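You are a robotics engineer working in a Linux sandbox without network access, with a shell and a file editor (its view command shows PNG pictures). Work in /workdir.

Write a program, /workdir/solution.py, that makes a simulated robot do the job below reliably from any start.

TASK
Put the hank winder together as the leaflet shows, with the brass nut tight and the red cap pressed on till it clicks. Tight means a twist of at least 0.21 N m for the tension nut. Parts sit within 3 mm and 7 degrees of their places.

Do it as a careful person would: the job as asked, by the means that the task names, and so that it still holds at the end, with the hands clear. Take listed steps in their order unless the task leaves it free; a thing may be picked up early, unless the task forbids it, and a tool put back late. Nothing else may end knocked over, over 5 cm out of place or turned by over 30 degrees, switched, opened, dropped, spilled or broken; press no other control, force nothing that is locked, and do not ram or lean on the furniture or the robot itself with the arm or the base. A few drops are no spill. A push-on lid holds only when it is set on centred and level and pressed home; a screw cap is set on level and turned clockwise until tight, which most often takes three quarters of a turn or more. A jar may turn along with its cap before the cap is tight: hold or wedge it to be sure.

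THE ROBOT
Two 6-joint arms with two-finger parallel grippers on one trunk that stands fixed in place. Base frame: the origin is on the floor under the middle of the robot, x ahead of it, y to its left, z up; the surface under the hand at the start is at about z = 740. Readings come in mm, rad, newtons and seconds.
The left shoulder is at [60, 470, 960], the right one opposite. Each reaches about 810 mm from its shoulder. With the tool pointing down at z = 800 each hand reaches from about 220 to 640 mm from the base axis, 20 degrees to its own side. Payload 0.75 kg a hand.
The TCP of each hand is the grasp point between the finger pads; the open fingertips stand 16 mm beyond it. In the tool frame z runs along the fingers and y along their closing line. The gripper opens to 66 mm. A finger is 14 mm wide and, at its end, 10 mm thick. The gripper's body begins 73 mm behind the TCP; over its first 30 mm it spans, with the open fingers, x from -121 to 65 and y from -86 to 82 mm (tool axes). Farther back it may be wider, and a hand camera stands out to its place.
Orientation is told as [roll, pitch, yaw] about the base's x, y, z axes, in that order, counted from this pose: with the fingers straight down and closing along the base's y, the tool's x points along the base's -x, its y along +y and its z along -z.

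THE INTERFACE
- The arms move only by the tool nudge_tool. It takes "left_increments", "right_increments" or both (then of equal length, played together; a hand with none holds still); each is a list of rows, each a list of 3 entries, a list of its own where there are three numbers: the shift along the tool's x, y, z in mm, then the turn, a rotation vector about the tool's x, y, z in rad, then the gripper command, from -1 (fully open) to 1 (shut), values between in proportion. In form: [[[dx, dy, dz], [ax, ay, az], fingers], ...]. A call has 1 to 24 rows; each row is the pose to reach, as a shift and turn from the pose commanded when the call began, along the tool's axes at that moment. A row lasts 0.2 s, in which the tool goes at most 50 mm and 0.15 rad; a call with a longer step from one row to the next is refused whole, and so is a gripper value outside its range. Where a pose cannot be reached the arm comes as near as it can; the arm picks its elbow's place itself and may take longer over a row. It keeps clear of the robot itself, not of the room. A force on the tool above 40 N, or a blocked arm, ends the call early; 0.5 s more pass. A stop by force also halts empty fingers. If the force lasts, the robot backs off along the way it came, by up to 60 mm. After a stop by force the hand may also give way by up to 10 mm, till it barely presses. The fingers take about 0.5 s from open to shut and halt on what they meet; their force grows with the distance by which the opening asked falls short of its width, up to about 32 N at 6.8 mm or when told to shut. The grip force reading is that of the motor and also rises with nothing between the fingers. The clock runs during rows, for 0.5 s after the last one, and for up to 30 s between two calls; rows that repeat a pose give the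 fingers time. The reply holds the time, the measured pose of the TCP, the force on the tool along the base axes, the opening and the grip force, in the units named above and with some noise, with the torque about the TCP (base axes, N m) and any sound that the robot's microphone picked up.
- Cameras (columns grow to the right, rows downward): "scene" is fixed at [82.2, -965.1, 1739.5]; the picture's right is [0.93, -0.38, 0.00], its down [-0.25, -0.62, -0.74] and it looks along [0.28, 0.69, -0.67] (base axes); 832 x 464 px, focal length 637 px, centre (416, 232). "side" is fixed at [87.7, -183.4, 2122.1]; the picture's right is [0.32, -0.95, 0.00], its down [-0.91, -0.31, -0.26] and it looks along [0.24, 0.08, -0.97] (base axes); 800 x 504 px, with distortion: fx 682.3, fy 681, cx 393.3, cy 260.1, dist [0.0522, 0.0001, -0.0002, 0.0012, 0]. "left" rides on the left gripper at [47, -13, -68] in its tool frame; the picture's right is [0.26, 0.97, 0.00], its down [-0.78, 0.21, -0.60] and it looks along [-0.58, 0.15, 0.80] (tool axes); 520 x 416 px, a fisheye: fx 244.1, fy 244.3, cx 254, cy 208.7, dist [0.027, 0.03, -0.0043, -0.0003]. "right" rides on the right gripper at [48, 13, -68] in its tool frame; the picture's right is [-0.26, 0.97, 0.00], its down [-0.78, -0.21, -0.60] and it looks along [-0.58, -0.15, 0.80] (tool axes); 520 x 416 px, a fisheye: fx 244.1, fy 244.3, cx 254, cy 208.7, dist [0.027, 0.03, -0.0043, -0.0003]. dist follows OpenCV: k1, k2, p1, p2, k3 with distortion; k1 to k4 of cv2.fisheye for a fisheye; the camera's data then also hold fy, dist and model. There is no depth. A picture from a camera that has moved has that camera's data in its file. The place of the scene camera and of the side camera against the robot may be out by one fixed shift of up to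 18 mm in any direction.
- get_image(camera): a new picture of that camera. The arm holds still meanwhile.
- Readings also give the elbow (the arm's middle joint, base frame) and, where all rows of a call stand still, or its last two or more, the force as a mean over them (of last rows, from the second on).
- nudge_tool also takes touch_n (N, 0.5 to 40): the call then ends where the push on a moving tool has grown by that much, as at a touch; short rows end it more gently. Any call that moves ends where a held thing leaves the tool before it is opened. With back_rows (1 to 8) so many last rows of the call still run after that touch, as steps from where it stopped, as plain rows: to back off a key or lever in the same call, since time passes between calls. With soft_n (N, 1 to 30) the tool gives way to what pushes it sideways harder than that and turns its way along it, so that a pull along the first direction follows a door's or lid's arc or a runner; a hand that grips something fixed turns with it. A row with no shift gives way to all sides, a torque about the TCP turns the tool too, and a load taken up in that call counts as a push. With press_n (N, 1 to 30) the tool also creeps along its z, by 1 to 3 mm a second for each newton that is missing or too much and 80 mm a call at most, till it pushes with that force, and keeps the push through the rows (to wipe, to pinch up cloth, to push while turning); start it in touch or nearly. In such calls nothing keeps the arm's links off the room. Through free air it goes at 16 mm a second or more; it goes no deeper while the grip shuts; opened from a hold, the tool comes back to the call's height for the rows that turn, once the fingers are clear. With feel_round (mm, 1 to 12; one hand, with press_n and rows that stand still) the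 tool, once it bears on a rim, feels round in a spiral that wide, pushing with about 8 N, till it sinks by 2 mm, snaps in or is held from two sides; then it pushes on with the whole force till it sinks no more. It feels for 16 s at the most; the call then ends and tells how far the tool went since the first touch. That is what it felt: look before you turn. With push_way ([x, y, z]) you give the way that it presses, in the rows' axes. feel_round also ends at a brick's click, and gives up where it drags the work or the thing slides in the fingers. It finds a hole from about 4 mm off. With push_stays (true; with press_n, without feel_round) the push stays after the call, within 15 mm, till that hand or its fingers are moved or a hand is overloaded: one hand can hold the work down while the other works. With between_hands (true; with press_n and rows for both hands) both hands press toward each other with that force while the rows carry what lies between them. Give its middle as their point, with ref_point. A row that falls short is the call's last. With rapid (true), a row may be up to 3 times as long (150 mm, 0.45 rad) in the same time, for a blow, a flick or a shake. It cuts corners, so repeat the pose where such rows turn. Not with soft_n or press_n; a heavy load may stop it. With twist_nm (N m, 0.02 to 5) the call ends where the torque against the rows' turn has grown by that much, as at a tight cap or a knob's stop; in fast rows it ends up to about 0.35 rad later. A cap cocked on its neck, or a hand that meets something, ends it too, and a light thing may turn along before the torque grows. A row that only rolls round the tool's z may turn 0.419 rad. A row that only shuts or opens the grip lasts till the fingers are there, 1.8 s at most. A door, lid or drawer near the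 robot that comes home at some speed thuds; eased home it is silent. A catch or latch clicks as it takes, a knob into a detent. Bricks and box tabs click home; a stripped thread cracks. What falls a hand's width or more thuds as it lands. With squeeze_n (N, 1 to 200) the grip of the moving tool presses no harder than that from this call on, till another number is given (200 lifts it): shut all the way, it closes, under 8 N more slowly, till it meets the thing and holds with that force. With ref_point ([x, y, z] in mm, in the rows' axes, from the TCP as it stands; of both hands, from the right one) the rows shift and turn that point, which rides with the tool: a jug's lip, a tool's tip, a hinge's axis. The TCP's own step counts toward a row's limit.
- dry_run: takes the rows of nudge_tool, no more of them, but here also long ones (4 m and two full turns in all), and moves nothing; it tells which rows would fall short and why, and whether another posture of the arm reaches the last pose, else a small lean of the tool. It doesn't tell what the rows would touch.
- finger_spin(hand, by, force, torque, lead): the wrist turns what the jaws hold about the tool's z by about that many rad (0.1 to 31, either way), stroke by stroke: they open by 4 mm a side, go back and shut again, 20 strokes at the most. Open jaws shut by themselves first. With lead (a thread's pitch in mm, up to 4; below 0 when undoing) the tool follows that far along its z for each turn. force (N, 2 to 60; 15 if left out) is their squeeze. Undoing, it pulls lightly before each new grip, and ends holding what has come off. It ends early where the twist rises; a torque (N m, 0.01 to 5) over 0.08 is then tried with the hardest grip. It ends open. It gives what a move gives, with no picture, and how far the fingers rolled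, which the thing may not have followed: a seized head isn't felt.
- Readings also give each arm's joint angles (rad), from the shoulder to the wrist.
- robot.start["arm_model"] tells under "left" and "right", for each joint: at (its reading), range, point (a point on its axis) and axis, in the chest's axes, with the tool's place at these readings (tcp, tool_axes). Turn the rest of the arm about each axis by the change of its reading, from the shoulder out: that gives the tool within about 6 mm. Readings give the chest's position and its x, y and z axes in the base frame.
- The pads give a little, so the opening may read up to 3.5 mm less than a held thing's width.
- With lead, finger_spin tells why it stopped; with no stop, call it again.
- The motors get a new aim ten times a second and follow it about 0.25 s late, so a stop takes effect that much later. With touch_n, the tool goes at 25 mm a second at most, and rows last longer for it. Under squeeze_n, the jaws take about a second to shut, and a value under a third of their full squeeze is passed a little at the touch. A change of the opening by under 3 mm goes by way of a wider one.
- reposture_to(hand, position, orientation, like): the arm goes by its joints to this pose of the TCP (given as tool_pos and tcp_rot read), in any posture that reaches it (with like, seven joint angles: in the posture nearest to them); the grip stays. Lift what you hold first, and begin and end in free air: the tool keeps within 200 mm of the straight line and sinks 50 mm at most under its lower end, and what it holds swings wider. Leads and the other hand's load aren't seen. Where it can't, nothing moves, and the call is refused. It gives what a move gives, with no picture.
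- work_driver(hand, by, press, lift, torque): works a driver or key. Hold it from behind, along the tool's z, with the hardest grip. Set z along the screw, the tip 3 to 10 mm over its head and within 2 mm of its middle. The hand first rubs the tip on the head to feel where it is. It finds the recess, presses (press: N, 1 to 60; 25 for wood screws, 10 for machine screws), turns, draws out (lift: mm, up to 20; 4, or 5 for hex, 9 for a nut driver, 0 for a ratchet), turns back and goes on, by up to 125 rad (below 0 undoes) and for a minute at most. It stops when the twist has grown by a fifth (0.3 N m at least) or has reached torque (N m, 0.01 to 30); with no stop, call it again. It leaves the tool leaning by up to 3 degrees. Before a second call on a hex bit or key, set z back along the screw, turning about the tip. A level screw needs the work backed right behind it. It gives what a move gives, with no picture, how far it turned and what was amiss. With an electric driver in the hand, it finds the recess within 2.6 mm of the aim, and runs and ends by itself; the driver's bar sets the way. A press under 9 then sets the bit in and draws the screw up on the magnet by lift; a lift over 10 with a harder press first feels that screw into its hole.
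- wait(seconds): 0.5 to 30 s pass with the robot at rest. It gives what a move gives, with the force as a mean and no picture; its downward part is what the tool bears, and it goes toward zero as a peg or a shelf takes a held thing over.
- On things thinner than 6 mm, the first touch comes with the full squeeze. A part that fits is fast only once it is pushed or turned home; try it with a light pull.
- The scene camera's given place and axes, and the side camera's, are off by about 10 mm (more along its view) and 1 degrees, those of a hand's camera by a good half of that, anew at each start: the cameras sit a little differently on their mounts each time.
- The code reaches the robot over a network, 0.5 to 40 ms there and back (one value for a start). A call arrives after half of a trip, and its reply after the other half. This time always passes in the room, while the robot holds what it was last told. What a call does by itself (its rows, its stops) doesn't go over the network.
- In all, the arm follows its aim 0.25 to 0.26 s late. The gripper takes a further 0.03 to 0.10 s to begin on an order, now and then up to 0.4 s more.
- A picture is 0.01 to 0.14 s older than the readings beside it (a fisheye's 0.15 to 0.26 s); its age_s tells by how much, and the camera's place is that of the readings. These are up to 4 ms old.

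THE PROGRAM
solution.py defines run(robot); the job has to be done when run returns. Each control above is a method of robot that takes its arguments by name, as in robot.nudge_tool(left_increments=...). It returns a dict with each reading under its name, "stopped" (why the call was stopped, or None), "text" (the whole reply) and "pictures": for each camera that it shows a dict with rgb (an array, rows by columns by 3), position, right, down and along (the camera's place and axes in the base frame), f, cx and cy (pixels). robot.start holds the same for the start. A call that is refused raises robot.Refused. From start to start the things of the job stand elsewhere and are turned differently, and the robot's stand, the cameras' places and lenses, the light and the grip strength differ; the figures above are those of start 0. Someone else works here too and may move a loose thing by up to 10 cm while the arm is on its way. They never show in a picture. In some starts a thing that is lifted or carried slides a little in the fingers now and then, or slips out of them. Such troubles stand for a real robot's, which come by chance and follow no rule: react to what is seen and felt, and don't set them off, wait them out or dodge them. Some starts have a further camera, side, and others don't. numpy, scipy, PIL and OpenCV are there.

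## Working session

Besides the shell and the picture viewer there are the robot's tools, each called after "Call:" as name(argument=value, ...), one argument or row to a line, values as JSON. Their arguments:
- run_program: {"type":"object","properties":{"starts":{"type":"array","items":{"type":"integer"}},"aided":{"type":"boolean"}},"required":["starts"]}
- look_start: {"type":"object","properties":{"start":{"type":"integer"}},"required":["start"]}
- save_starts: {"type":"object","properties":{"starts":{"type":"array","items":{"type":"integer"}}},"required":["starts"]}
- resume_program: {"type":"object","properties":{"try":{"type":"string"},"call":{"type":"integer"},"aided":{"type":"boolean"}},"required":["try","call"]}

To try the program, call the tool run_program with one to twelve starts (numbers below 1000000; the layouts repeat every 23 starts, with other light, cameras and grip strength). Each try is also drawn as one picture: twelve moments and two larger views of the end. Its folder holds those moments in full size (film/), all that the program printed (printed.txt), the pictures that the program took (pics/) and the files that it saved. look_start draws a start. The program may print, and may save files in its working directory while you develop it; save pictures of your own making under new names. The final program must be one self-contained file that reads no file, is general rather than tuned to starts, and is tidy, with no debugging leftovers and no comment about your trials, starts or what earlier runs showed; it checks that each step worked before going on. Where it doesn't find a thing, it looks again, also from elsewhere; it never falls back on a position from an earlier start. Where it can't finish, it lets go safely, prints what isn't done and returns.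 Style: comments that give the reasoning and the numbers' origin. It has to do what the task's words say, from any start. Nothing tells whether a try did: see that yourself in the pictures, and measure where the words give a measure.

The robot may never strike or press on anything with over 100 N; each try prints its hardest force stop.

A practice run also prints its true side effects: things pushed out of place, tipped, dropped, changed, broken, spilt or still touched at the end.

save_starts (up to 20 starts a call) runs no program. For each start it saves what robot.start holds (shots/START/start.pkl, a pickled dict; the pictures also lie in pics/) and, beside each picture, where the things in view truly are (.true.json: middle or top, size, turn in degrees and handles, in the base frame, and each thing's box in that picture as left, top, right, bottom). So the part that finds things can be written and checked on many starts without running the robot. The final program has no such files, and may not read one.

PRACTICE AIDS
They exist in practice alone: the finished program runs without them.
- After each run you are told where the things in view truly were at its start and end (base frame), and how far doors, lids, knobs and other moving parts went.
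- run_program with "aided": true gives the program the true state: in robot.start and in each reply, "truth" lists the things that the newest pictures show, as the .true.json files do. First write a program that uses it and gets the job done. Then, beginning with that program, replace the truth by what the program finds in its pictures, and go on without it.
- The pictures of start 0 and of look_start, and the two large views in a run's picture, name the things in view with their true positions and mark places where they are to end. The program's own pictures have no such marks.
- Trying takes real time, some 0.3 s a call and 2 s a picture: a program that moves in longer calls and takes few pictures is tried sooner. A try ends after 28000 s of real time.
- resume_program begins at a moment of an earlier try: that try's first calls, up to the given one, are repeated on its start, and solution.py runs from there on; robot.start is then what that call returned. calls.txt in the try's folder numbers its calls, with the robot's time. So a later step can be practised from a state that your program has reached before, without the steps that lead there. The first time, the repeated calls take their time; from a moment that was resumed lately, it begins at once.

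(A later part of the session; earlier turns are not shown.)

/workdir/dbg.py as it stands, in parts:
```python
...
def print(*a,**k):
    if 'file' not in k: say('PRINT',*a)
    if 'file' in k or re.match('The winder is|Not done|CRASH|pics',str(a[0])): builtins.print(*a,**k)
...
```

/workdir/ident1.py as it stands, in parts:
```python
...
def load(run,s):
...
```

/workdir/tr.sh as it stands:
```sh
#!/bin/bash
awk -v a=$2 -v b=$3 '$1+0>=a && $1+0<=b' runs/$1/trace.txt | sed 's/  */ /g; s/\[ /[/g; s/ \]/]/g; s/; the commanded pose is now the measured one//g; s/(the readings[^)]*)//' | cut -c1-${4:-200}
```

```bash
cd /workdir && cat src/h_task.py
```

```text
# ------------------------------------------------------------------------------------------------ taking and leaving

class Handler(Worker):
    """Picks loose parts up and sets them down."""

    nut_tight = False

    def seat_of(self, part):
        """Each part rests on the one before it; the pegs go into the winding arm wherever that points."""
        shape, base, arm = part.shape, self.room.base, self.part(ARM)
        if shape is PEG:
            x = PEG_HOLE if part is self.part(PEG) else -PEG_HOLE
            T = arm.pose if arm.fitted else self.seat_of(arm).pose
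            return Seat(T @ at((x, 0, ARM.height - PIN_LENGTH)) @ spins(PEG), PIN_LENGTH)
        tip, stack = next((tip, stack) for tip, stack in STACKS if shape in stack)
        z = BASE_TOP + sum(below.height for below in stack[:stack.index(shape)])
        z += NUT_THREAD if shape is NUT and not self.nut_tight else 0
        return Seat(base @ pose((shape is ARM) * 90 * DEG * Z, (tip[0], tip[1], z)) @ spins(shape), tip[2] - z)

    def part(self, shape):
        return next(part for part in self.room.parts if part.shape is shape)

    def planner(self, part):
        return Planner(self.room, self.hands, part, self.seat_of(part))

    def in_the_way(self, part):
        """The loose part that keeps this one from being moved, and the places that it has to keep away from.

        The others are thought away, nearest first, until there is a way.
        """
        shoulder = min(SHOULDER.values(), key=lambda place: norm(place - part.middle))
        behind = part.middle + 70 * unit((shoulder - part.middle) * (1, 1, 0))
        others = sorted(self.room.loose(besides=part), key=lambda other: norm(other.middle - behind))
        poses = [other.pose for other in others]
        try:
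            for other in others:
                other.pose = None
                move = self.planner(part).plan()
                if move:
                    return other, [behind, place_of(move.seat.pose)]
        finally:
            for other, T in zip(others, poses):
                other.pose = T
        part.lose(part.middle)
        raise Trouble(f"no way to take hold of it at {part.last_seen.round()}")

    def above(self, part, tool, height):
        """The tool pose drawn back until the fingertips are height over the top of the part."""
        top = apply(part.pose, part.shape.solid)[:, 2].max()
        return at(max(top + height - apply(tool, TIPS)[2], height) * way_out(tool)) @ tool

    def lookout(self, part, tool):
        """The tool pose drawn back until the part can be seen whole and the open gripper clears its neighbours."""
        poses = np.array([self.above(part, tool, height) for height in range(24, 90, 6)])
        gaps = self.room.heights().widened(6).gap(poses, np.vstack([BODY, gripper_fingers(OPEN)]))
        return poses[np.minimum(gaps, 5).argmax()]

    def approach(self, part, away_from=()):
        """Bring a hand above the part and look; give the move that takes it from where it is seen to be."""
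        move = self.planner(part).plan(None, away_from)
        for _ in range(3):
            if move is None:
                break
            hand, before = move.hand, part.pose
            self.travel(hand, self.lookout(part, move.tool))
            self.notice(self.look(hand), part)
            # The tool follows the part's middle and tilt, but not the meaningless spin of a round one.
            shift = aligned(part.shape, part.pose, before) @ inv(before)
            move.tool = shift @ move.tool
            cost = Space(self.room, part).costs(hand, move.tool[None], move.grasp.opening, picking=True)
            if norm(turn_of(shift)) < 8 * DEG and cost < np.inf:
                break
            move = self.planner(part).plan(hand, away_from)
        return move

    def notice(self, view, part):
        """Check that the part, and those round it, are still where they were.

        One picture may show little of a part, above all of polished steel, so in doubt it looks from other sides.
        """
        doubted = [other for other in self.room.loose(besides=part) if self.room.gone(other, view)]
        doubted += [] if self.confirm(part, view) else [part]
        for other in doubted:
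            other.lose(other.middle)
        if doubted:
            self.search(doubted, doubted[-1].last_seen)
        moved = [other for other in doubted if other.pose is None or norm(other.middle - other.last_seen) > 8]
        if moved:
            raise Trouble("not where it was: " + ", ".join(other.shape.name for other in moved))

    def straddle(self, part, move):
        """Bring the open fingers down on either side of the part."""
        hand, out = move.hand, way_out(move.tool)
        ready, close = self.above(part, move.tool, 8), at(7 * out) @ move.tool
        if norm(hand.miss(ready, BITE)[:2]) > 12 or angle(hand.tool[:3, 1], ready[:3, 1]) > 10 * DEG:
            self.travel(hand, self.lookout(part, move.tool))
        hand.opening = move.grasp.opening
        hand.go(ready)
        hand.settle(ready, BITE, 1.5)
        if hand.lower(close, BITE, 15, out) < 4:
            hand.steer(at(-2.5 * out) @ close, BITE, True)
        hand.lower(move.tool, BITE, 3, out)
        miss = hand.miss(move.tool, BITE)
        if miss[2] > 4 or norm(miss[:2]) > 4:
            hand.go(self.lookout(part, hand.tool))
            raise Trouble("the fingers are held up")

    def take(self, part, move):
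        hand, shape = move.hand, part.shape
        part.failed.append(move.tool)  # until it is lifted
        self.straddle(part, move)
        hand.grip(0, squeeze_n=200)
        self.calibration.loosen(BOARD, 0.7)
        # The opening reads about 1 mm less than the width held.
        if not move.grasp.width - 4 < hand.width < (2 * shape.radius if shape.round else move.grasp.width) + 2:
            width = hand.width
            hand.grip(min(max(move.grasp.opening, width + 10), OPEN))
            hand.go(self.lookout(part, hand.tool))
            part.lose(part.middle)
            raise Trouble(f"the fingers closed to {width} mm, not to its {move.grasp.width} mm")
        hand.load, part.pose = Load(part, move.grasp, move.tool), None
        hand.go(at(30 * Z) @ hand.tool, 7)  # straight up, out of any cup or holder
        part.failed.clear()

    def drag(self, part):
        """Draw a part that no grasp reaches nearer, with the shut fingers on it. False if there is no way to."""
        move = self.planner(part).pull()
        if move:
            self.travel(move.hand, self.lookout(part, move.tool))
            self.notice(self.look(move.hand), part)
            move = self.planner(part).pull()
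        if move is None:
            return False
        hand, pressed = move.hand, at(-5 * Z) @ move.tool  # with 5 to 10 N; the pads hold better than the table does
        self.travel(hand, self.lookout(part, move.tool))
        hand.grip(0, squeeze_n=10)
        hand.settle(at(8 * Z) @ move.tool, TIPS, 1)
        hand.lower(pressed, TIPS, 3)
        hand.play(hand.line(move.seat.pose @ inv(part.pose) @ pressed, 5, pressed), pressing=True)
        hand.go(at(30 * Z) @ hand.tool)
        hand.grip(OPEN)
        part.lose(apply(move.seat.pose, part.shape.middle))
        return True

    def measure(self, load, view):
        """A part's pose in the fingers, or None. They centre it and line it up, but it may slide or tilt between them.

        One picture tells depth and tilt poorly, so a pose far from the last one has to fit clearly better.
        """
        def fit(xs, zs, tilts, shift, tilt):
            x, z, tilts = grid(xs, zs, tilts).T
            guesses = at(BITE + np.c_[x, 0 * x, z]) @ about(Y, tilts * DEG) @ at(-BITE) @ load.pose
            return Fit(load.part.shape, [view], view.tool @ guesses, (4, 3, 2, 1.2, 0.8),
                       (shift, 0.5, shift, 0.015, tilt, 0.015), view.tool)

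        best = fit((0, 2, -2), (0, 2, -2), [0], 1.5, 0.025)
        if best.quality < 0.6:
            far = fit(range(-14, 15, 7), range(-7, 22, 7), range(-75, 76, 15), 6, 0.3)
            best = far if far.score > 1.25 * max(best.score, 0) + 3 else best
        return aligned(load.part.shape, inv(view.tool) @ best.pose, load.pose) if best.good else None

    def hover(self, hand, seat):
        """Carry the load to above its seat and measure it there. Gives the pose in which it is to be let go."""
        load = hand.load
        for attempt in range(4):
            tools = at(3 * Z) @ seat.poses @ load.tool
            costs = Space(self.room, load.part).costs(hand, tools, load.opening, seat.depth + 20, near=True)
            if costs.min() == np.inf:
                raise Trouble("as it lies in the fingers, it cannot be put there")
            before, choice = load.pose, costs.argmin()
            self.travel(hand, at((seat.depth + 20) * Z) @ tools[choice])
            view = self.look_at_base(hand, 0.7) if seat.final else self.look(hand)
            seen = self.measure(load, view)
            load.pose = before if seen is None else seen
            if seat.final:
                if BASE not in view.edges and attempt == 0:
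                    self.find_plates()
                    seen = None
                elif load.part.shape is PEG:
                    self.follow_arm([view])
                seat = self.seat_of(load.part)
            if seen is not None and norm(turn_of(seen @ inv(before))) < 5 * DEG:
                break
        return seat.poses[choice]

    def follow_arm(self, views):
        """The fitted winding arm is free to turn on its spindle. False if the pictures do not show where it points."""
        arm = self.part(ARM)
        guesses = np.concatenate([[arm.pose], self.seat_of(arm).pose @ about(Z, np.arange(-90, 90, 5) * DEG)])
        fit = Fit(BAR, views, guesses, (4, 3, 2, 1.2, 0.8), (0.3, 0.3, 0.1, 0.001, 0.001, 0.2))
        seen = fit.quality > 0.33 and fit.edges > 15  # by its edges alone, as cap and pegs hide much of its blue
        if seen:
            arm.pose = aligned(ARM, fit.pose, arm.pose)
        for part in self.room.parts:
            if part.shape is PEG and part.fitted:
                part.pose = self.seat_of(part).pose
        return seen

    def let_go(self, hand):
        load, hand.load = hand.load, None
        load.part.pose, load.part.views = hand.tool @ load.pose, []
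        hand.grip(load.opening)
        hand.go(self.lookout(load.part, hand.tool), 9)
        hand.grip(OPEN)

    def set_down(self, hand, seat):
        """A part that is pressed on the board drags it along, and standing pegs topple. Heights are good to 1.5 mm,
        so a squat part is let go 2 mm up; only a tall one is taken down till it touches."""
        load = hand.load
        tool, height = self.hover(hand, seat) @ load.tool, -1.5 if load.part.shape in (PEG, GUIDE) else 2
        hand.go(at(11 * Z) @ tool)
        if hand.lower(at(height * Z) @ tool, BITE, 2.5) + height > 7:
            hand.go(at(30 * Z) @ hand.tool)
            raise Trouble("something lies on the spot where it was to be set down")
        self.let_go(hand)
        self.notice(self.look(hand), load.part)

    def put_aside(self, hand):
        """After trouble: set down what the hand still holds, on a free spot or else where it came from."""
        tried = []
        for last in (False, False, True):
            load = hand.load
            if not hand.holding:
                break
            try:
                move = Move() if last else self.planner(load.part).relay([Move(0, hand, load)], Move(), tried)
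                tried += [place_of(move.seat.pose)] if move.seat else []
                self.set_down(hand, move.seat or Seat(load.origin[None]))
            except Trouble as trouble:
                print(f"Setting the {load.part.shape.name} aside: {trouble}.")
        if hand.holding:
            bottom = apply(hand.tool @ hand.load.pose, hand.load.part.shape.solid)[:, 2].min()
            hand.lower(at((TABLE - bottom) * Z) @ hand.tool, BITE, 4)
            self.let_go(hand)
        if hand.load:  # it has slipped out, somewhere near here
            hand.load.part.lose(np.r_[place_of(hand.tool)[:2], BOARD_TOP])
            hand.load = None
            hand.grip(OPEN)


# ------------------------------------------------------------------------------------------------ the job

# A part goes on if it is within about 1.5 mm. If it does not, it is tapped on these rings, with a picture before each.
TAPS = [np.vstack([0 * X, radius * spokes(count, 0.3 * count)]) for radius, count in ((1.4, 6), (2.8, 9), (4.2, 13))]
STROKE = 2.7  # how far the wrist rolls to either side
NUT_TWIST = 0.21  # N m, as the task asks
ARM_PLAY = 1.3 * DEG  # the pegs are 65 mm out on the winding arm, so this puts them 1.5 mm off their places


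class Assembler(Handler):
    def seated(self, part, T):
        """Whether a measured pose is the seat's, as far as a picture tells. A part on its spindle cannot be off
        sideways, and one that has missed it or hangs on its tip is 5 mm or more too high."""
        seat = self.seat_of(part).pose
        error = inv(seat) @ aligned(part.shape, T, seat)
        return norm(error[:2, 3]) < 5.5 and -6 < error[2, 3] < 5 and angle(axis_of(error), Z) < 12 * DEG

    def enter(self, hand, tool, depth, offsets):
        """Tap until the part sinks over its spindle or into its hole. Gives the tool pose that then has it seated."""
        mouth, probe = place_of(hand.load.pose), min(depth + 2, 9)
        for offset in offsets:
            entry = at(offset + depth * Z) @ tool
            if hand.miss(entry, mouth)[2] < 10:
                hand.go(at(15 * Z) @ entry)
            hand.settle(at(6 * Z) @ entry, mouth, 0.35)
            # The heights are good to about 2 mm, and a chamfer takes up 1 mm more.
            if hand.lower(at(-probe * Z) @ entry, mouth, 2.5) < probe - min(depth - 2.2, 6):
                return at(hand.miss(entry, mouth) * (1, 1, 0) + offset) @ tool
        return None

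    def insert(self, hand):
        """Bring the load to its seat, and see that it is there and has not just slid or tilted in the fingers."""
        load = hand.load
        # A tap beside a peg's hole turns the winding arm a little, so there it looks before each one.
        for offsets in np.vstack(TAPS[:2])[:, None] if load.part.shape is PEG else TAPS:
            seat = self.seat_of(load.part)
            target = self.hover(hand, seat)
            tool = self.enter(hand, target @ load.tool, seat.depth, offsets)
            if tool is not None:
                mouth = place_of(load.pose)
                if seat.depth > 25 and hand.lower(at(7 * Z) @ tool, mouth, 12) < 7:
                    hand.steer(at(4 * Z) @ tool, mouth, True)
                hand.lower(tool, mouth, 3)
                if load.part.shape is CAP:
                    self.press(hand, tool, mouth)
                    if self.cap_holds:
                        return
                seen = self.measure(load, self.look_at_base(hand, 1.5))
                load.pose = load.pose if seen is None else seen
                if self.seated(load.part, hand.tool @ load.pose):
                    return
            hand.go(at(15 * Z) @ hand.tool, 5)
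            self.calibration.loosen(BASE, 2)
        raise Trouble("it does not go on")

    @property
    def cap_holds(self):
        """It snaps as it goes home, and pops if it comes off again."""
        return [sound for sound in self.sounds if sound in ("snap", "click", "pop")][-1:] in (["snap"], ["click"])

    def press(self, hand, tool, point):
        """Push harder and harder until the cap is heard; that takes about 10 N, and 14 mm make up to 30 N."""
        for depth in np.arange(2, 15, 2):
            if self.cap_holds or not hand.steer(at(-depth * Z) @ tool, point, True, pressing=True):
                break
        hand.play([hand.q] * 2, pressing=True)

    def press_with_fingertips(self, cap):
        hand = self.right
        tools = self.seat_of(cap).poses @ at(CAP.height * Z) @ POINTING_DOWN @ at(-TIPS)
        tool = tools[Space(self.room, cap).costs(hand, tools, 0).argmin()]
        self.travel(hand, at(30 * Z) @ tool)
        hand.grip(0, squeeze_n=10)
        hand.settle(at(8 * Z) @ tool, TIPS, 1)
        hand.lower(tool, TIPS, 3)
        self.press(hand, tool, TIPS)
        hand.go(at(30 * Z) @ tool)
        hand.grip(OPEN)

    def screw_down(self, nut):
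        """Turn the nut clockwise stroke by stroke; it runs freely for some six turns of 1.25 mm."""
        hand, (_, _, width, _, _) = self.right, HOLDS[NUT][0]
        # At this height the fingertips stay 6 mm clear of the cone, and the nut's rim is on the broad part of the pads.
        tools = self.seat_of(nut).poses @ at((17.5 - (not self.nut_tight) * NUT_THREAD) * Z) @ POINTING_DOWN
        tool = tools[abs(hand.joints_for(tools)[:, 5] + STROKE - 0.2).argmin()]
        self.travel(hand, self.above(nut, tool, 24))
        self.look_at_base(hand, 0.7)
        centre = np.r_[place_of(self.seat_of(nut).pose)[:2], tool[2, 3]]
        hand.opening = width + 14
        free, stiff = [0.05], False  # the twists of free strokes; the wrist's own friction reads as about that much
        for _ in range(20):
            # Once the nut stops, the pads roll along it and take the hand up to 10 mm aside; so it centres anew.
            hand.settle(frame(hand.tool[:3, 0], -Z, centre), 11 * Z, 1.5)
            hand.roll(-STROKE - hand.q[5], 0.4)
            hand.settle(frame(hand.tool[:3, 0], -Z, centre), 11 * Z, 0.7)
            hand.grip(0, squeeze_n=200 if stiff else 9)
            if abs(hand.width - width) > 4:
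                break
            if stiff:
                twist = self.tighten(hand) - np.clip(np.median(free), 0, 0.1)
                self.nut_tight, stiff = twist > 1.3 * NUT_TWIST, twist > 0.3 * NUT_TWIST
            else:
                # Under this light grip the pads slip at about 0.15 N m, so the stop on twist may not come.
                stiff = not hand.roll(2 * STROKE, 0.35, twist_nm=0.15) or self.twist(hand) > 0.17
                free += [] if stiff else [self.twist(hand)]
            if self.nut_tight or hand.width < width - 10:
                break
            hand.grip(width + 14)
        hand.grip(min(hand.width, width) + 14)
        hand.go(self.above(nut, hand.tool, 24), 9)
        hand.grip(OPEN)
        view = self.check_base(hand)
        if self.nut_tight and not self.seen_seated(nut, [view]):
            self.nut_tight = False
            raise Trouble("the nut has jammed before it is down on the cone")

    def twist(self, hand):
        """The clockwise twist that the hand gives, with the wrist's own friction in it."""
        return hand.reading[hand.side + "_torque"][2]

    def tighten(self, hand):
        """Go on in small steps with the full grip, until the twist is well over what is asked, or does not come, or
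        the nut begins to leave the pads. Gives the twist; one reading is off by up to 0.1 N m, so five are averaged."""
        twists, width = [0.0] * 5, hand.width
        for step in range(30):
            hand.roll(0.02, 0.03)
            twists.append(self.twist(hand))
            twist = np.mean(twists[-5:])
            if twist > 1.8 * NUT_TWIST or step > 8 and twist < 0.5 * NUT_TWIST or hand.width < width - 1.5:
                break
        return twist

    def seen_seated(self, part, views):
        """Whether the part is seen in its seat. Before it says no, it looks from two more sides."""
        shape, views = part.shape, list(views)
        for more in (True, True, False):
            if shape is PEG:
                self.follow_arm(views)
            seat = self.seat_of(part).pose
            guesses = np.concatenate([at(height * Z) @ slid(shape, seat) for height in (0, 7, 14)])
            fit = Fit(shape, views, guesses, (4, 3, 2, 1.2), (2, 2, 3, 0.1, 0.1, 0.2))
            if fit.good and self.seated(part, fit.pose):
                return True
            if more:
                views += self.look_round(apply(seat, shape.middle), 90, 1, views)
        return False

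    def search_winder(self, part):
        """A part that is nowhere on the table may have come to rest on its spindle or beside it."""
        seat = self.seat_of(part)
        views = self.look_round(place_of(seat.pose) + seat.depth * Z, 120, 3)
        guesses = [at(np.outer(np.arange(0, seat.depth + 8, 7), Z)) @ seat.pose]
        guesses += [resting_poses(part.shape, place_of(seat.pose) + offset) for offset in 18 * spokes(5)]
        fit = Fit(part.shape, views, np.concatenate(guesses))
        if fit.good and fit.quality > 0.42:
            part.pose, part.views = fit.pose, views

    def locate(self, part):
        """Find a part that is missing. A half hidden one fits only weakly, so the second round asks for less."""
        for least in (SURE, 0):
            views = self.search([part], part.last_seen)
            if part.pose is None:
                self.search_winder(part)
            self.room.find([part], views, least)
        return part.pose is not None

    def fit_on(self, hand):
        part = hand.load.part
        self.insert(hand)
        self.let_go(hand)
        view = self.check_base(hand)
        if not self.seen_seated(part, [view]):
            part.lose(part.middle)
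            raise Trouble("it is not seen in its place")
        part.pose, part.fitted = self.seat_of(part).pose, True
        if part.shape is ARM:
            self.follow_arm([view])

    def install(self, part):
        """Find the part, take it, if need be by way of a free spot, and put it on; after trouble, begin again."""
        for _ in range(12):
            try:
                if not self.locate(part):
                    break
                if self.seated(part, part.pose):
                    part.pose, part.fitted = self.seat_of(part).pose, True
                    return
                moving, move = part, self.approach(part)
                if move is None and part.shape is ARM and self.drag(part):
                    continue
                if move is None:
                    moving, places = self.in_the_way(part)
                    move = self.approach(moving, places)
                if move is None:
                    raise Trouble(f"the {moving.shape.name} is in its way")
                self.take(moving, move)
                if not move.seat.final:
                    self.set_down(move.hand, move.seat)
                    continue
                self.fit_on(move.hand)
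                return
            except Trouble as trouble:
                print(f"The {part.shape.name}: {trouble}.")
                for hand in self.hands:
                    self.put_aside(hand)
                self.find_plates()
        raise Trouble(f"the {part.shape.name} could not be {'found' if part.pose is None else 'put on'}")

    def make_fast(self):
        """Tighten the nut and press the cap home, once they are on; a push on the winding arm can lever the cap off."""
        for _ in range(3):
            try:
                if self.part(NUT).fitted and not self.nut_tight:
                    self.screw_down(self.part(NUT))
                if self.part(CAP).fitted and not self.cap_holds:
                    self.press_with_fingertips(self.part(CAP))
            except Trouble as trouble:
                print(f"Making the nut and the cap fast: {trouble}.")

    def arm_turn(self):
        """How far the fitted winding arm is turned out of line with the base."""
        seat = self.seat_of(self.part(ARM)).pose
        return turn_of(inv(seat) @ self.part(ARM).pose)[2]

    def straighten(self):
        """Shut the fingers on an end of the winding arm where that should be, which turns it into line.

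        The open fingers take in 10 degrees at a time. What one go has missed by, the next one allows for.
        """
        arm, bias = self.part(ARM), 0
        grasps = [[Grasp(ARM, (x, 9, OPEN, 0, 0), lean * DEG) for lean in (0, 15, -15)] for x in (70, -70)]
        for _ in range(12):
            aim = np.clip(0, self.arm_turn() - 10 * DEG, self.arm_turn() + 10 * DEG)
            moves = self.planner(arm).picks(self.seat_of(arm).pose @ about(Z, aim - bias), grasps)
            if abs(self.arm_turn()) < ARM_PLAY or not moves:
                break
            hand, tool = moves[0].hand, moves[0].tool
            self.travel(hand, self.lookout(arm, tool))
            self.straddle(arm, moves[0])
            hand.settle(tool, BITE, 0.3)
            for force in (12, 20):  # the fingers may halt at the first touch
                hand.grip(0, squeeze_n=force)
            hand.grip(OPEN)
            hand.go(at(75 * Z) @ tool)
            if not self.follow_arm([self.check_base(hand)]):
                break
            bias += 0.6 * np.clip(self.arm_turn() - aim, -2 * DEG, 2 * DEG) * (aim == 0)

    def inspect(self):
        """Look at the whole winder from two sides and put right what has shifted. False if it has to look again."""
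        self.calibration.loosen(BASE, 2)
        views = self.look_round(apply(self.room.base, np.array([0, -10, 800.0])), 130)
        self.room.map_fixtures()
        arm_seen = self.follow_arm(views)
        # The nut and the cap keep the parts under them in place.
        outermost = [part for part in self.room.parts if part.shape in (GUIDE, CAP, PEG)]
        missing = [part for part in outermost if not self.seen_seated(part, views)]
        for part in missing:
            part.lose(part.middle)
        if missing or not arm_seen:
            return False
        if abs(self.arm_turn()) > ARM_PLAY + 0.3 * DEG:  # two looks differ by about that much
            self.straighten()
            return False
        return True

    def assemble(self):
        self.survey()
        for _ in range(4):
            for part in self.room.parts:
                if not part.fitted:
                    self.install(part)
                    self.make_fast()
            if self.inspect():
                break
            self.make_fast()
        else:
            raise Trouble("the last check of the winder keeps failing")
        if not self.nut_tight or not self.cap_holds:
            raise Trouble("the cap has not clicked" if self.nut_tight else "the nut has not come tight")


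def run(robot):
    job = Assembler(robot)
    try:
        job.assemble()
        print("The winder is put together.")
    except Trouble as trouble:
        missing = [part.shape.name for part in job.room.parts if not part.fitted]
        print(f"Not done: {trouble}. Not on the winder: {', '.join(missing) or 'nothing'}.")
    for hand in job.hands:
        try:
            job.put_aside(hand)
            job.rest(hand)
        except Trouble as trouble:
            print(f"The {hand.side} hand is not back at rest: {trouble}.")
```

```bash
cd /workdir && cat t49.py; for r in 025_start67 025_start79 026_start108 026_start120 027_start124 027_start134 027_start129; do echo == $r; grep -E 'PRINT|left the tool|thud' runs/$r/say.txt | cut -c1-200 | head -8; done
```

```text
import pickle,sys,numpy as np
run,name=sys.argv[1:3]; L=pickle.load(open(f'runs/{run}/log.pkl','rb'))[0]; last=None
for i,d in enumerate(L):
    t=sorted((tuple(x['centre']),x['tilt']) for x in d['truth'] or [] if name in x['name'])
    if t and t!=last: print(i,d['call'],t); last=t
== 025_start67
165 342 ! r  9 : the held thing left the tool
165 342 PRINT The spool: it is not between the fingers.
818 1398 PRINT The winder is put together.
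820 1404 PRINT pics 92 cpu 53 mem 291 fitted 10
== 025_start79
334 559 ! r  10 : the held thing left the tool
334 559 PRINT The nut: it is not between the fingers.
752 1185 PRINT The winder is put together.
754 1194 PRINT pics 85 cpu 39 mem 298 fitted 10
== 026_start108
303 534 ! r  8 : the held thing left the tool
303 534 PRINT The nut: it is not between the fingers.
559 964 PRINT The winding arm: not where it was: winding arm.
867 1430 PRINT The winder is put together.
869 1438 PRINT pics 97 cpu 46 mem 328 fitted 10
== 026_start120
524 868 ! r  11 : the held thing left the tool
524 868 PRINT The winding arm: it is not between the fingers.
551 923 PRINT The winding arm: the fingers closed to 30.2 mm, not to its 28 mm.
825 1381 PRINT The winder is put together.
827 1388 PRINT pics 91 cpu 50 mem 230 fitted 10
== 027_start124
290 509 ! l  13 : the held thing left the tool
290 509 PRINT The nut: it is not between the fingers.
937 1490 PRINT The winder is put together.
939 1496 PRINT pics 93 cpu 51 mem 330 fitted 10
== 027_start134
319 550 PRINT The nut: it is not between the fingers.
840 1340 PRINT The winder is put together.
841 1345 PRINT pics 89 cpu 48 mem 298 fitted 10
== 027_start129
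583 963 ! r heard: thud  11 : the held thing left the tool
583 963 PRINT The winding arm: it is not between the fingers.
838 1506 PRINT Not done: the winding arm could not be found. Not on the winder: winding arm, red cap, peg, peg.
840 1519 PRINT pics 135 cpu 71 mem 802 fitted 6
```

```bash
cd /workdir && for p in "025_start67 spool" "025_start79 nut" "026_start108 nut" "026_start120 arm" "027_start124 nut" "027_start134 nut" "027_start129 arm"; do echo == $p; python t49.py $p | cut -c1-150 | head -14; done; ./tr.sh 027_start129 572 590 220
```

```text
== 025_start67 spool
0 4 [((359.0, 280.0, 766.0), 14)]
24 138 [((417.0, -9.0, 791.0), 1)]
25 149 [((417.0, -9.0, 769.0), 0)]
27 169 [((414.0, -12.0, 769.0), 0)]
31 193 [((460.0, -150.0, 878.0), 0)]
32 215 [((460.0, -150.0, 786.0), 2)]
33 220 [((460.0, -150.0, 786.0), 0)]
40 290 [((460.0, -151.0, 786.0), 0)]
49 445 [((459.0, -150.0, 786.0), 0)]
== 025_start79 nut
0 4 [((361.0, 7.0, 758.0), 0)]
37 270 [((362.0, 7.0, 758.0), 0)]
44 338 [((353.0, 11.0, 758.0), 0)]
48 358 [((408.0, -202.0, 869.0), 1)]
49 370 [((410.0, -200.0, 839.0), 0)]
52 444 [((410.0, -200.0, 831.0), 0)]
== 026_start108 nut
0 4 [((651.0, -133.0, 758.0), 0)]
38 282 [((402.0, -49.0, 784.0), 0)]
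39 291 [((404.0, -49.0, 758.0), 0)]
41 307 [((404.0, -48.0, 758.0), 0)]
45 328 [((510.0, -200.0, 868.0), 1)]
46 340 [((510.0, -200.0, 839.0), 0)]
49 429 [((510.0, -200.0, 831.0), 0)]
== 026_start120 arm
0 4 [((299.0, -119.0, 753.0), 90), ((460.0, 35.0, 765.0), 0)]
49 451 [((384.0, -13.0, 786.0), 8), ((460.0, 35.0, 765.0), 0)]
50 462 [((381.0, -15.0, 763.0), 0), ((460.0, 35.0, 765.0), 0)]
53 484 [((458.0, -431.0, 849.0), 0), ((460.0, 35.0, 765.0), 0)]
54 507 [((459.0, -430.0, 768.0), 1), ((460.0, 35.0, 765.0), 0)]
55 512 [((459.0, -430.0, 768.0), 0), ((460.0, 35.0, 765.0), 0)]
57 529 [((459.0, -430.0, 768.0), 0), ((462.0, 30.0, 765.0), 0)]
61 555 [((459.0, -430.0, 768.0), 0), ((459.0, 29.0, 765.0), 0)]
65 582 [((459.0, -433.0, 840.0), 10), ((459.0, -430.0, 768.0), 0)]
66 602 [((459.0, -430.0, 768.0), 0), ((460.0, -430.0, 790.0), 2)]
67 607 [((459.0, -430.0, 768.0), 0), ((459.0, -430.0, 790.0), 0)]
83 775 [((459.0, -430.0, 768.0), 0), ((459.0, -430.0, 790.0), 1)]
84 780 [((459.0, -430.0, 768.0), 0), ((459.0, -430.0, 790.0), 0)]
87 813 [((459.0, -430.0, 768.0), 0), ((460.0, -430.0, 790.0), 1)]
== 027_start124 nut
0 4 [((305.0, 203.0, 755.0), 90)]
38 296 [((304.0, 198.0, 756.0), 90)]
42 322 [((347.0, 44.0, 784.0), 15)]
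43 332 [((343.0, 40.0, 758.0), 0)]
45 347 [((460.0, -51.0, 862.0), 0)]
46 360 [((460.0, -50.0, 839.0), 0)]
49 464 [((460.0, -50.0, 831.0), 0)]
== 027_start134 nut
0 4 [((608.0, 78.0, 749.0), 0)]
38 296 [((291.0, -117.0, 770.0), 1)]
39 307 [((295.0, -124.0, 749.0), 0)]
41 324 [((281.0, -120.0, 749.0), 0)]
45 344 [((408.0, -100.0, 866.0), 0)]
46 356 [((410.0, -100.0, 839.0), 0)]
49 469 [((410.0, -100.0, 831.0), 0)]
== 027_start129 arm
0 4 [((303.0, 241.0, 754.0), 0), ((551.0, 313.0, 764.0), 5)]
55 490 [((344.0, -30.0, 777.0), 0), ((551.0, 313.0, 764.0), 5)]
56 500 [((342.0, -26.0, 754.0), 0), ((551.0, 313.0, 764.0), 5)]
58 517 [((459.0, -229.0, 850.0), 0), ((551.0, 313.0, 764.0), 5)]
59 538 [((460.0, -230.0, 769.0), 1), ((551.0, 313.0, 764.0), 5)]
60 543 [((460.0, -230.0, 768.0), 0), ((551.0, 313.0, 764.0), 5)]
62 559 [((342.0, -59.0, 767.0), 0), ((460.0, -230.0, 768.0), 0)]
63 569 [((342.0, -59.0, 748.0), 0), ((460.0, -230.0, 768.0), 0)]
65 588 [((190.0, -68.0, 54.0), 0), ((460.0, -230.0, 768.0), 0)]
572 948.8 r 24 [341.8 -64.3 792.6] F [3.4 3.9 5.7] w 65.6 q [0.96 0.72 1.39 0.01 1.06 -1.12] 
573 949.5 r 1 [344.1 -65. 795.4] F [7.5 11.1 -7.1] w 65.6 q [0.95 0.71 1.4 0.02 1.06 -1.12] 
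574 950.5 r 0 {'seconds': 0.5} [344.4 -65.2 796.2] F [9. 12.1 -5.9] w 65.6 q [0.95 0.71 1.4 0.02 1.06 -1.12] 
576 952.4 r 5 [342.5 -64.1 780.5] F [1.1 0.7 5.3] w 41.7 q [0.96 0.74 1.4 0.02 1.03 -1.12] 
577 954.1 r 6 [342.4 -64.2 766.6] F [-1.1 -2. 5.2] w 41.7 q [0.96 0.77 1.4 0.02 1. -1.12] 
578 955.0 r 2 [342.5 -63.6 763.4] F [3.1 3.8 3.9] w 41.7 q [0.96 0.77 1.4 0.02 0.99 -1.12] 
579 956.0 r 2 [342.4 -64. 762.1] F [-3.1 -2.6 4.6] w 41.7 q [0.96 0.78 1.4 0.02 0.99 -1.12] 
580 956.9 r 2 [342.4 -64. 760.5] F [-1.6 -2. 4.9] w 41.7 q [0.96 0.78 1.4 0.02 0.99 -1.12] 
581 958.0 r 3 {'squeeze_n': 200} [342.6 -63.8 760.3] F [-4.4 -7.1 3.2] w 27.9 q [0.96 0.78 1.4 0.02 0.98 -1.13] 
582 960.1 r 8 [342.7 -64.4 789.5] F [-0.3 -1.1 -9.3] w 27.9 q [0.96 0.72 1.4 0.02 1.05 -1.13] 
583 962.8 r 19 [364.5 -94.9 869.8] F [-11.5 -14.3 -0.8] w 0.1 q [0.88 0.55 1.41 0.02 1.19 -1.1] heard: thud stopped in row 11 (right hand): the held thing left the tool
584 965.7 r 3 [364.1 -95. 869.9] F [-8.1 -11.5 0.6] w 65.9 q [0.88 0.55 1.41 0.02 1.2 -1.1] 
585 971.0 r 24 [394.6 -116.1 1020.4] F [-15. -15.8 -7.5] w 65.9 q [0.81 0.48 1.02 0.02 1.66 0.52] 
586 972.7 r 6 [401.8 -125. 1050.4] F [-11.6 -11. -6.5] w 65.9 q [0.78 0.5 0.89 0.02 1.78 0.8] 
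587 973.7 r 0 {'seconds': 0.5} [401.9 -124.9 1050.5] F [-10.6 -9. -6.3] w 65.9 q [0.78 0.5 0.89 0.02 1.78 0.81] 
589 976.5 r 10 [365.1 -95.2 880.6] F [3.2 2.5 5.8] w 65.9 q [0.88 0.54 1.39 0.02 1.23 0.9] 
590 977.5 r 0 {'seconds': 0.5} [364.9 -95.3 880.3] F [2.5 2.6 5.7] w 65.9 q [0.88 0.54 1.39 0.02 1.23 0.9] 
```

```bash
cd /workdir && python - <<'E'
import pickle
L=pickle.load(open('runs/027_start129/log.pkl','rb'))[0]
for i in (0,62,63,64,65):
    d=L[i]
    for x in d['truth'] or []:
        if 'winding' in x['name'] or (i==0 and ('board' in x['name'] or 'base' in x['name'])): print(i,d['call'],{k:v for k,v in x.items() if k!='box'})
E
cat src/e_room.py | sed -n 1,140p; cat lay.py cmp.py
```

```text
0 4 {'name': 'winding arm', 'centre': [551.0, 313.0, 764.0], 'size': [160.0, 28.0, 16.0], 'yaw': -20.0, 'tilt': 5, 'foot_top_z': [749.0, 778.0]}
0 4 {'name': 'winder base', 'centre': [460.0, -165.0, 787.0], 'size': [310.0, 100.0, 94.0], 'yaw': -90.0, 'tilt': 0, 'foot_top_z': [740.0, 834.0]}
0 4 {'name': 'winder parts board', 'centre': [470.0, 195.0, 752.0], 'size': [340.0, 280.0, 25.0], 'yaw': -90.0, 'tilt': 0, 'foot_top_z': [740.0, 765.0]}
62 559 {'name': 'winding arm', 'centre': [342.0, -59.0, 767.0], 'size': [160.0, 28.0, 16.0], 'yaw': -60.0, 'tilt': 0, 'foot_top_z': [758.0, 775.0]}
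63 569 {'name': 'winding arm', 'centre': [342.0, -59.0, 748.0], 'size': [160.0, 28.0, 16.0], 'yaw': -60.0, 'tilt': 0, 'foot_top_z': [740.0, 756.0]}
64 575 {'name': 'winding arm', 'centre': [342.0, -59.0, 748.0], 'size': [160.0, 28.0, 16.0], 'yaw': -60.0, 'tilt': 0, 'foot_top_z': [740.0, 756.0]}
65 588 {'name': 'winding arm', 'centre': [190.0, -68.0, 54.0], 'size': [160.0, 28.0, 16.0], 'yaw': 77.0, 'tilt': 0, 'foot_top_z': [46.0, 62.0]}
# ------------------------------------------------------------------------------------------------ the room

BOARD_TOP, BASE_TOP, TALLEST = 749.0, 754.0, 816.0
# On the base, in its frame: place and height of the tip.
FEED_SPINDLE, ARM_SPINDLE, SOCKET = np.array([[0, 115, 834.6], [0, -65, 810.6], [0, 52, 774.0]])
STACKS = (FEED_SPINDLE, (WASHER, SPOOL, CONE, NUT)), (SOCKET, (GUIDE,)), (ARM_SPINDLE, (BUSH, ARM, CAP))
NUT_THREAD = 7.2  # how far above its seat the nut rests on the thread before it is turned
SURE = 17  # a fit's score over three pictures: 20 or more for a part, under 15 for a shadow or a fitting
PAPER = Paint((-0.05, 0.2), (-0.15, 0.1), (0.35, 2.0))


def groundness(colours):
    table = np.exp(-0.5 * (norm(colours[..., :2]) / 0.03) ** 2) * (abs(colours[..., 2]) < 0.35)
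    return np.maximum(table, np.maximum(*(norm(colours[..., :2] - c[:2]) < 0.1 for c in (WOOD, GREEN))))


def disc(size):
    return cv2.getStructuringElement(cv2.MORPH_ELLIPSE if size > 3 else cv2.MORPH_RECT, (size, size))


def post(x, y, top, radius):
    points = block((-radius, -radius, top), (radius, radius, top), 1)
    return points[norm(points[:, :2]) <= radius] + (x, y, 0)


def slab(x, y, top, half_x, half_y):
    return block((x - half_x, y - half_y, top), (x + half_x, y + half_y, top), 1.3)


def board_fittings():
    """The board's locating pins, rails, peg cups and the line guide's holder, in its frame."""
    pins = (-95, -120), (-95, -45), (-95, 30), (-95, 115), (-10, -125), (85, 115)
    return np.vstack([post(x, y, 755, 3) for x, y in pins] + [slab(-10, y, 757, 20, 4) for y in (-5, 85)]
                     + [post(90, y, 764, 11) for y in (-50, 20)] + [slab(90, -125, 765, 16, 13)])


def gripper_body():
    """Points on the rail, the cameras and the wrist, in tool axes, some 4 mm larger than measured."""
    return np.vstack([block((-37, -82, -102), (37, 82, -72), 9), block((35, -32, -100), (72, 32, -60), 9),
                      block((-124, -32, -142), (-60, 32, -92), 12), block((-45, -45, -240), (50, 45, -110), 25)])


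@lru_cache(maxsize=32)
def gripper_fingers(width):
    """Points on both fingers, close enough together to notice a spindle.

    They include the room that the fingers' broad roots sweep as they shut on a part that is 14 to 18 mm narrower.
    """
    rings = np.concatenate([finger(FINGER_BULK, side, width, 5) for side in (1, -1)]
                           + [finger(FINGER_BULK, side, max(width - 16, 0), 5)[:13:2] for side in (1, -1)])
    between = (rings + np.roll(rings, 1, 1)) / 2
    return np.concatenate([rings, between[:, (1, 2, 5, 6)]], 1).reshape(-1, 3)


BODY = gripper_body()
DECK = slab(130, 0, 838, 34, 650)  # the robot's own, which carries both arms: up to x = 160 and z = 833, and a margin


class Heights:
    """The height of whatever stands on the table, on a 2 mm grid."""

    CORNER, STEP, SIZE = np.array([100.0, -900.0]), 2.0, (450, 800)

    def __init__(self, z=None):
        self.z = np.full(self.SIZE, TABLE, np.float32) if z is None else z

    def cells(self, points):
        index = ((points[..., :2] - self.CORNER) / self.STEP + 0.5).astype(int)
        return np.clip(index[..., 0], 0, self.SIZE[0] - 1), np.clip(index[..., 1], 0, self.SIZE[1] - 1)

    def plus(self, *clouds):
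        z = self.z.copy()
        for points in clouds:
            np.maximum.at(z, self.cells(points), points[:, 2])
        return Heights(z)

    def widened(self, margin, operation=cv2.dilate):
        return Heights(operation(self.z, disc(2 * round(margin / self.STEP) + 1)))

    def under(self, points):
        return self.z[self.cells(points)]

    def gap(self, poses, points):
        """For each pose, how far the lowest of the points is above what is under it."""
        gaps = [np.zeros(0)]
        for first in range(0, len(poses), 100):
            moved = apply(poses[first:first + 100], points)
            gaps.append((moved[..., 2] - self.under(moved)).min(1))
        return np.concatenate(gaps)


def votes(views, points, tests, on_table=None):
    """For each colour test, the share of the pictures in which each point looks that colour; near ones count more.

    Floor and leaflet are pale as well, so a picture has a say on paleness only if its line of sight ends on_table.
    """
    totals, weights = np.zeros((len(tests), len(points))), np.full((len(tests), len(points)), 0.15)
    for view in views:
        uv = view.project(points)
        weight = view.clear(uv) * np.minimum(250 / norm(points - view.eye), 1) ** 3
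        seen = np.nonzero(weight > 0.08)[0]
        colours = view.colour(uv[seen])
        behind = view.eye + (points[seen] - view.eye) * ((TABLE - view.eye[2]) / (points[seen, 2:] - view.eye[2]))
        for k, test in enumerate(tests):
            say = weight[seen] * (on_table(behind) if test is paleness else 1)
            totals[k, seen] += say * test(colours)
            weights[k, seen] += say
    return totals / weights


def find_leaflet(views):
    """Pose of the middle of the leaflet's foot, 420 mm wide: paper behind that line and none in front of it."""
    xs, ys, best = np.arange(450, 900, 4), np.arange(-700, 500, 4), (0.3, None)
    paper = votes(views, grid(xs, ys, [TABLE]), [PAPER]).reshape(len(xs), len(ys))
    for yaw in np.arange(-18, 19, 1.5) * DEG:
        spots = apply(about(Z, yaw), grid(xs, ys, [TABLE]))
        turned = sample(paper, (spots[:, 1::-1] - (ys[0], xs[0])) / 4).reshape(paper.shape)
        strip = cv2.blur(turned, (420 // 4, 3))
        score = (strip[4:] - strip[:-4]).ravel()
        if score.max() > best[0]:
            best = score.max(), pose(yaw * Z, spots[score.argmax() + 2 * len(ys)])
    return best[1]


def find_table(views, board):
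    """The table's near edge (x) and left edge (y), going outward across the board, whose middle is given.

    In some lights the floor to the left looks half like the table. In doubt the table is taken to go on there, so
    that no part is left out of the search.
    """
    xs, ys = board[0] + np.arange(120, -400, -4), board[1] + np.arange(-120, 400, 4)
    ground = votes(views, grid(xs, ys, [TABLE]), [groundness]).reshape(len(xs), len(ys))
    rows, columns = (np.percentile(ground, 88, axis) for axis in (1, 0))
    return xs[np.cumsum(rows - 0.5).argmax()], ys[np.cumsum(columns - 0.4).argmax()]


def leaflet_points(foot):
    """The sheet leans back 134 mm on its way up to 265 mm; it is taken 8 mm nearer and 25 mm wider on either side."""
    points = block((-8, -235, 0), (200, 235, 0), 1.3)
    points[:, 2] = np.minimum((points[:, 0] + 10) * 265 / 134, 275)
from mc import *
import glob,re
runs={}
for f in sorted(glob.glob('runs/01[5-9]_start*/log.pkl')): runs[int(re.search(r'start(\d+)',f)[1])%23]=f.split('/')[1]
for k in eval(sys.argv[1]):
    L=pickle.load(open(f'runs/{runs[k]}/log.pkl','rb'))[0]; n=next(n for n,d in enumerate(L) if all(T is not None for T,_ in d['parts'])); del L
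    job,V=scene(runs[k],n); del V
    print(k,end=' '); bad,_=play(job,True)
    if bad: print('   BAD',bad)
    sys.stdout.flush()
import sys
a,b=[(open(f'/tmp/lay_a{k}.txt').read()+open(f'/tmp/lay_b{k}.txt').read()).split('\n') for k in sys.argv[1:3]]
print([l for l in b if 'BAD' in l or 'Error' in l])
a,b=[[l for l in x if 'BAD' not in l] for x in (a,b)]
for x,y in zip(a,b):
    for u,v in zip(x.split(' | '),y.split(' | ')):
        if u!=v: print(x.split()[0],u,' => ',v)
```

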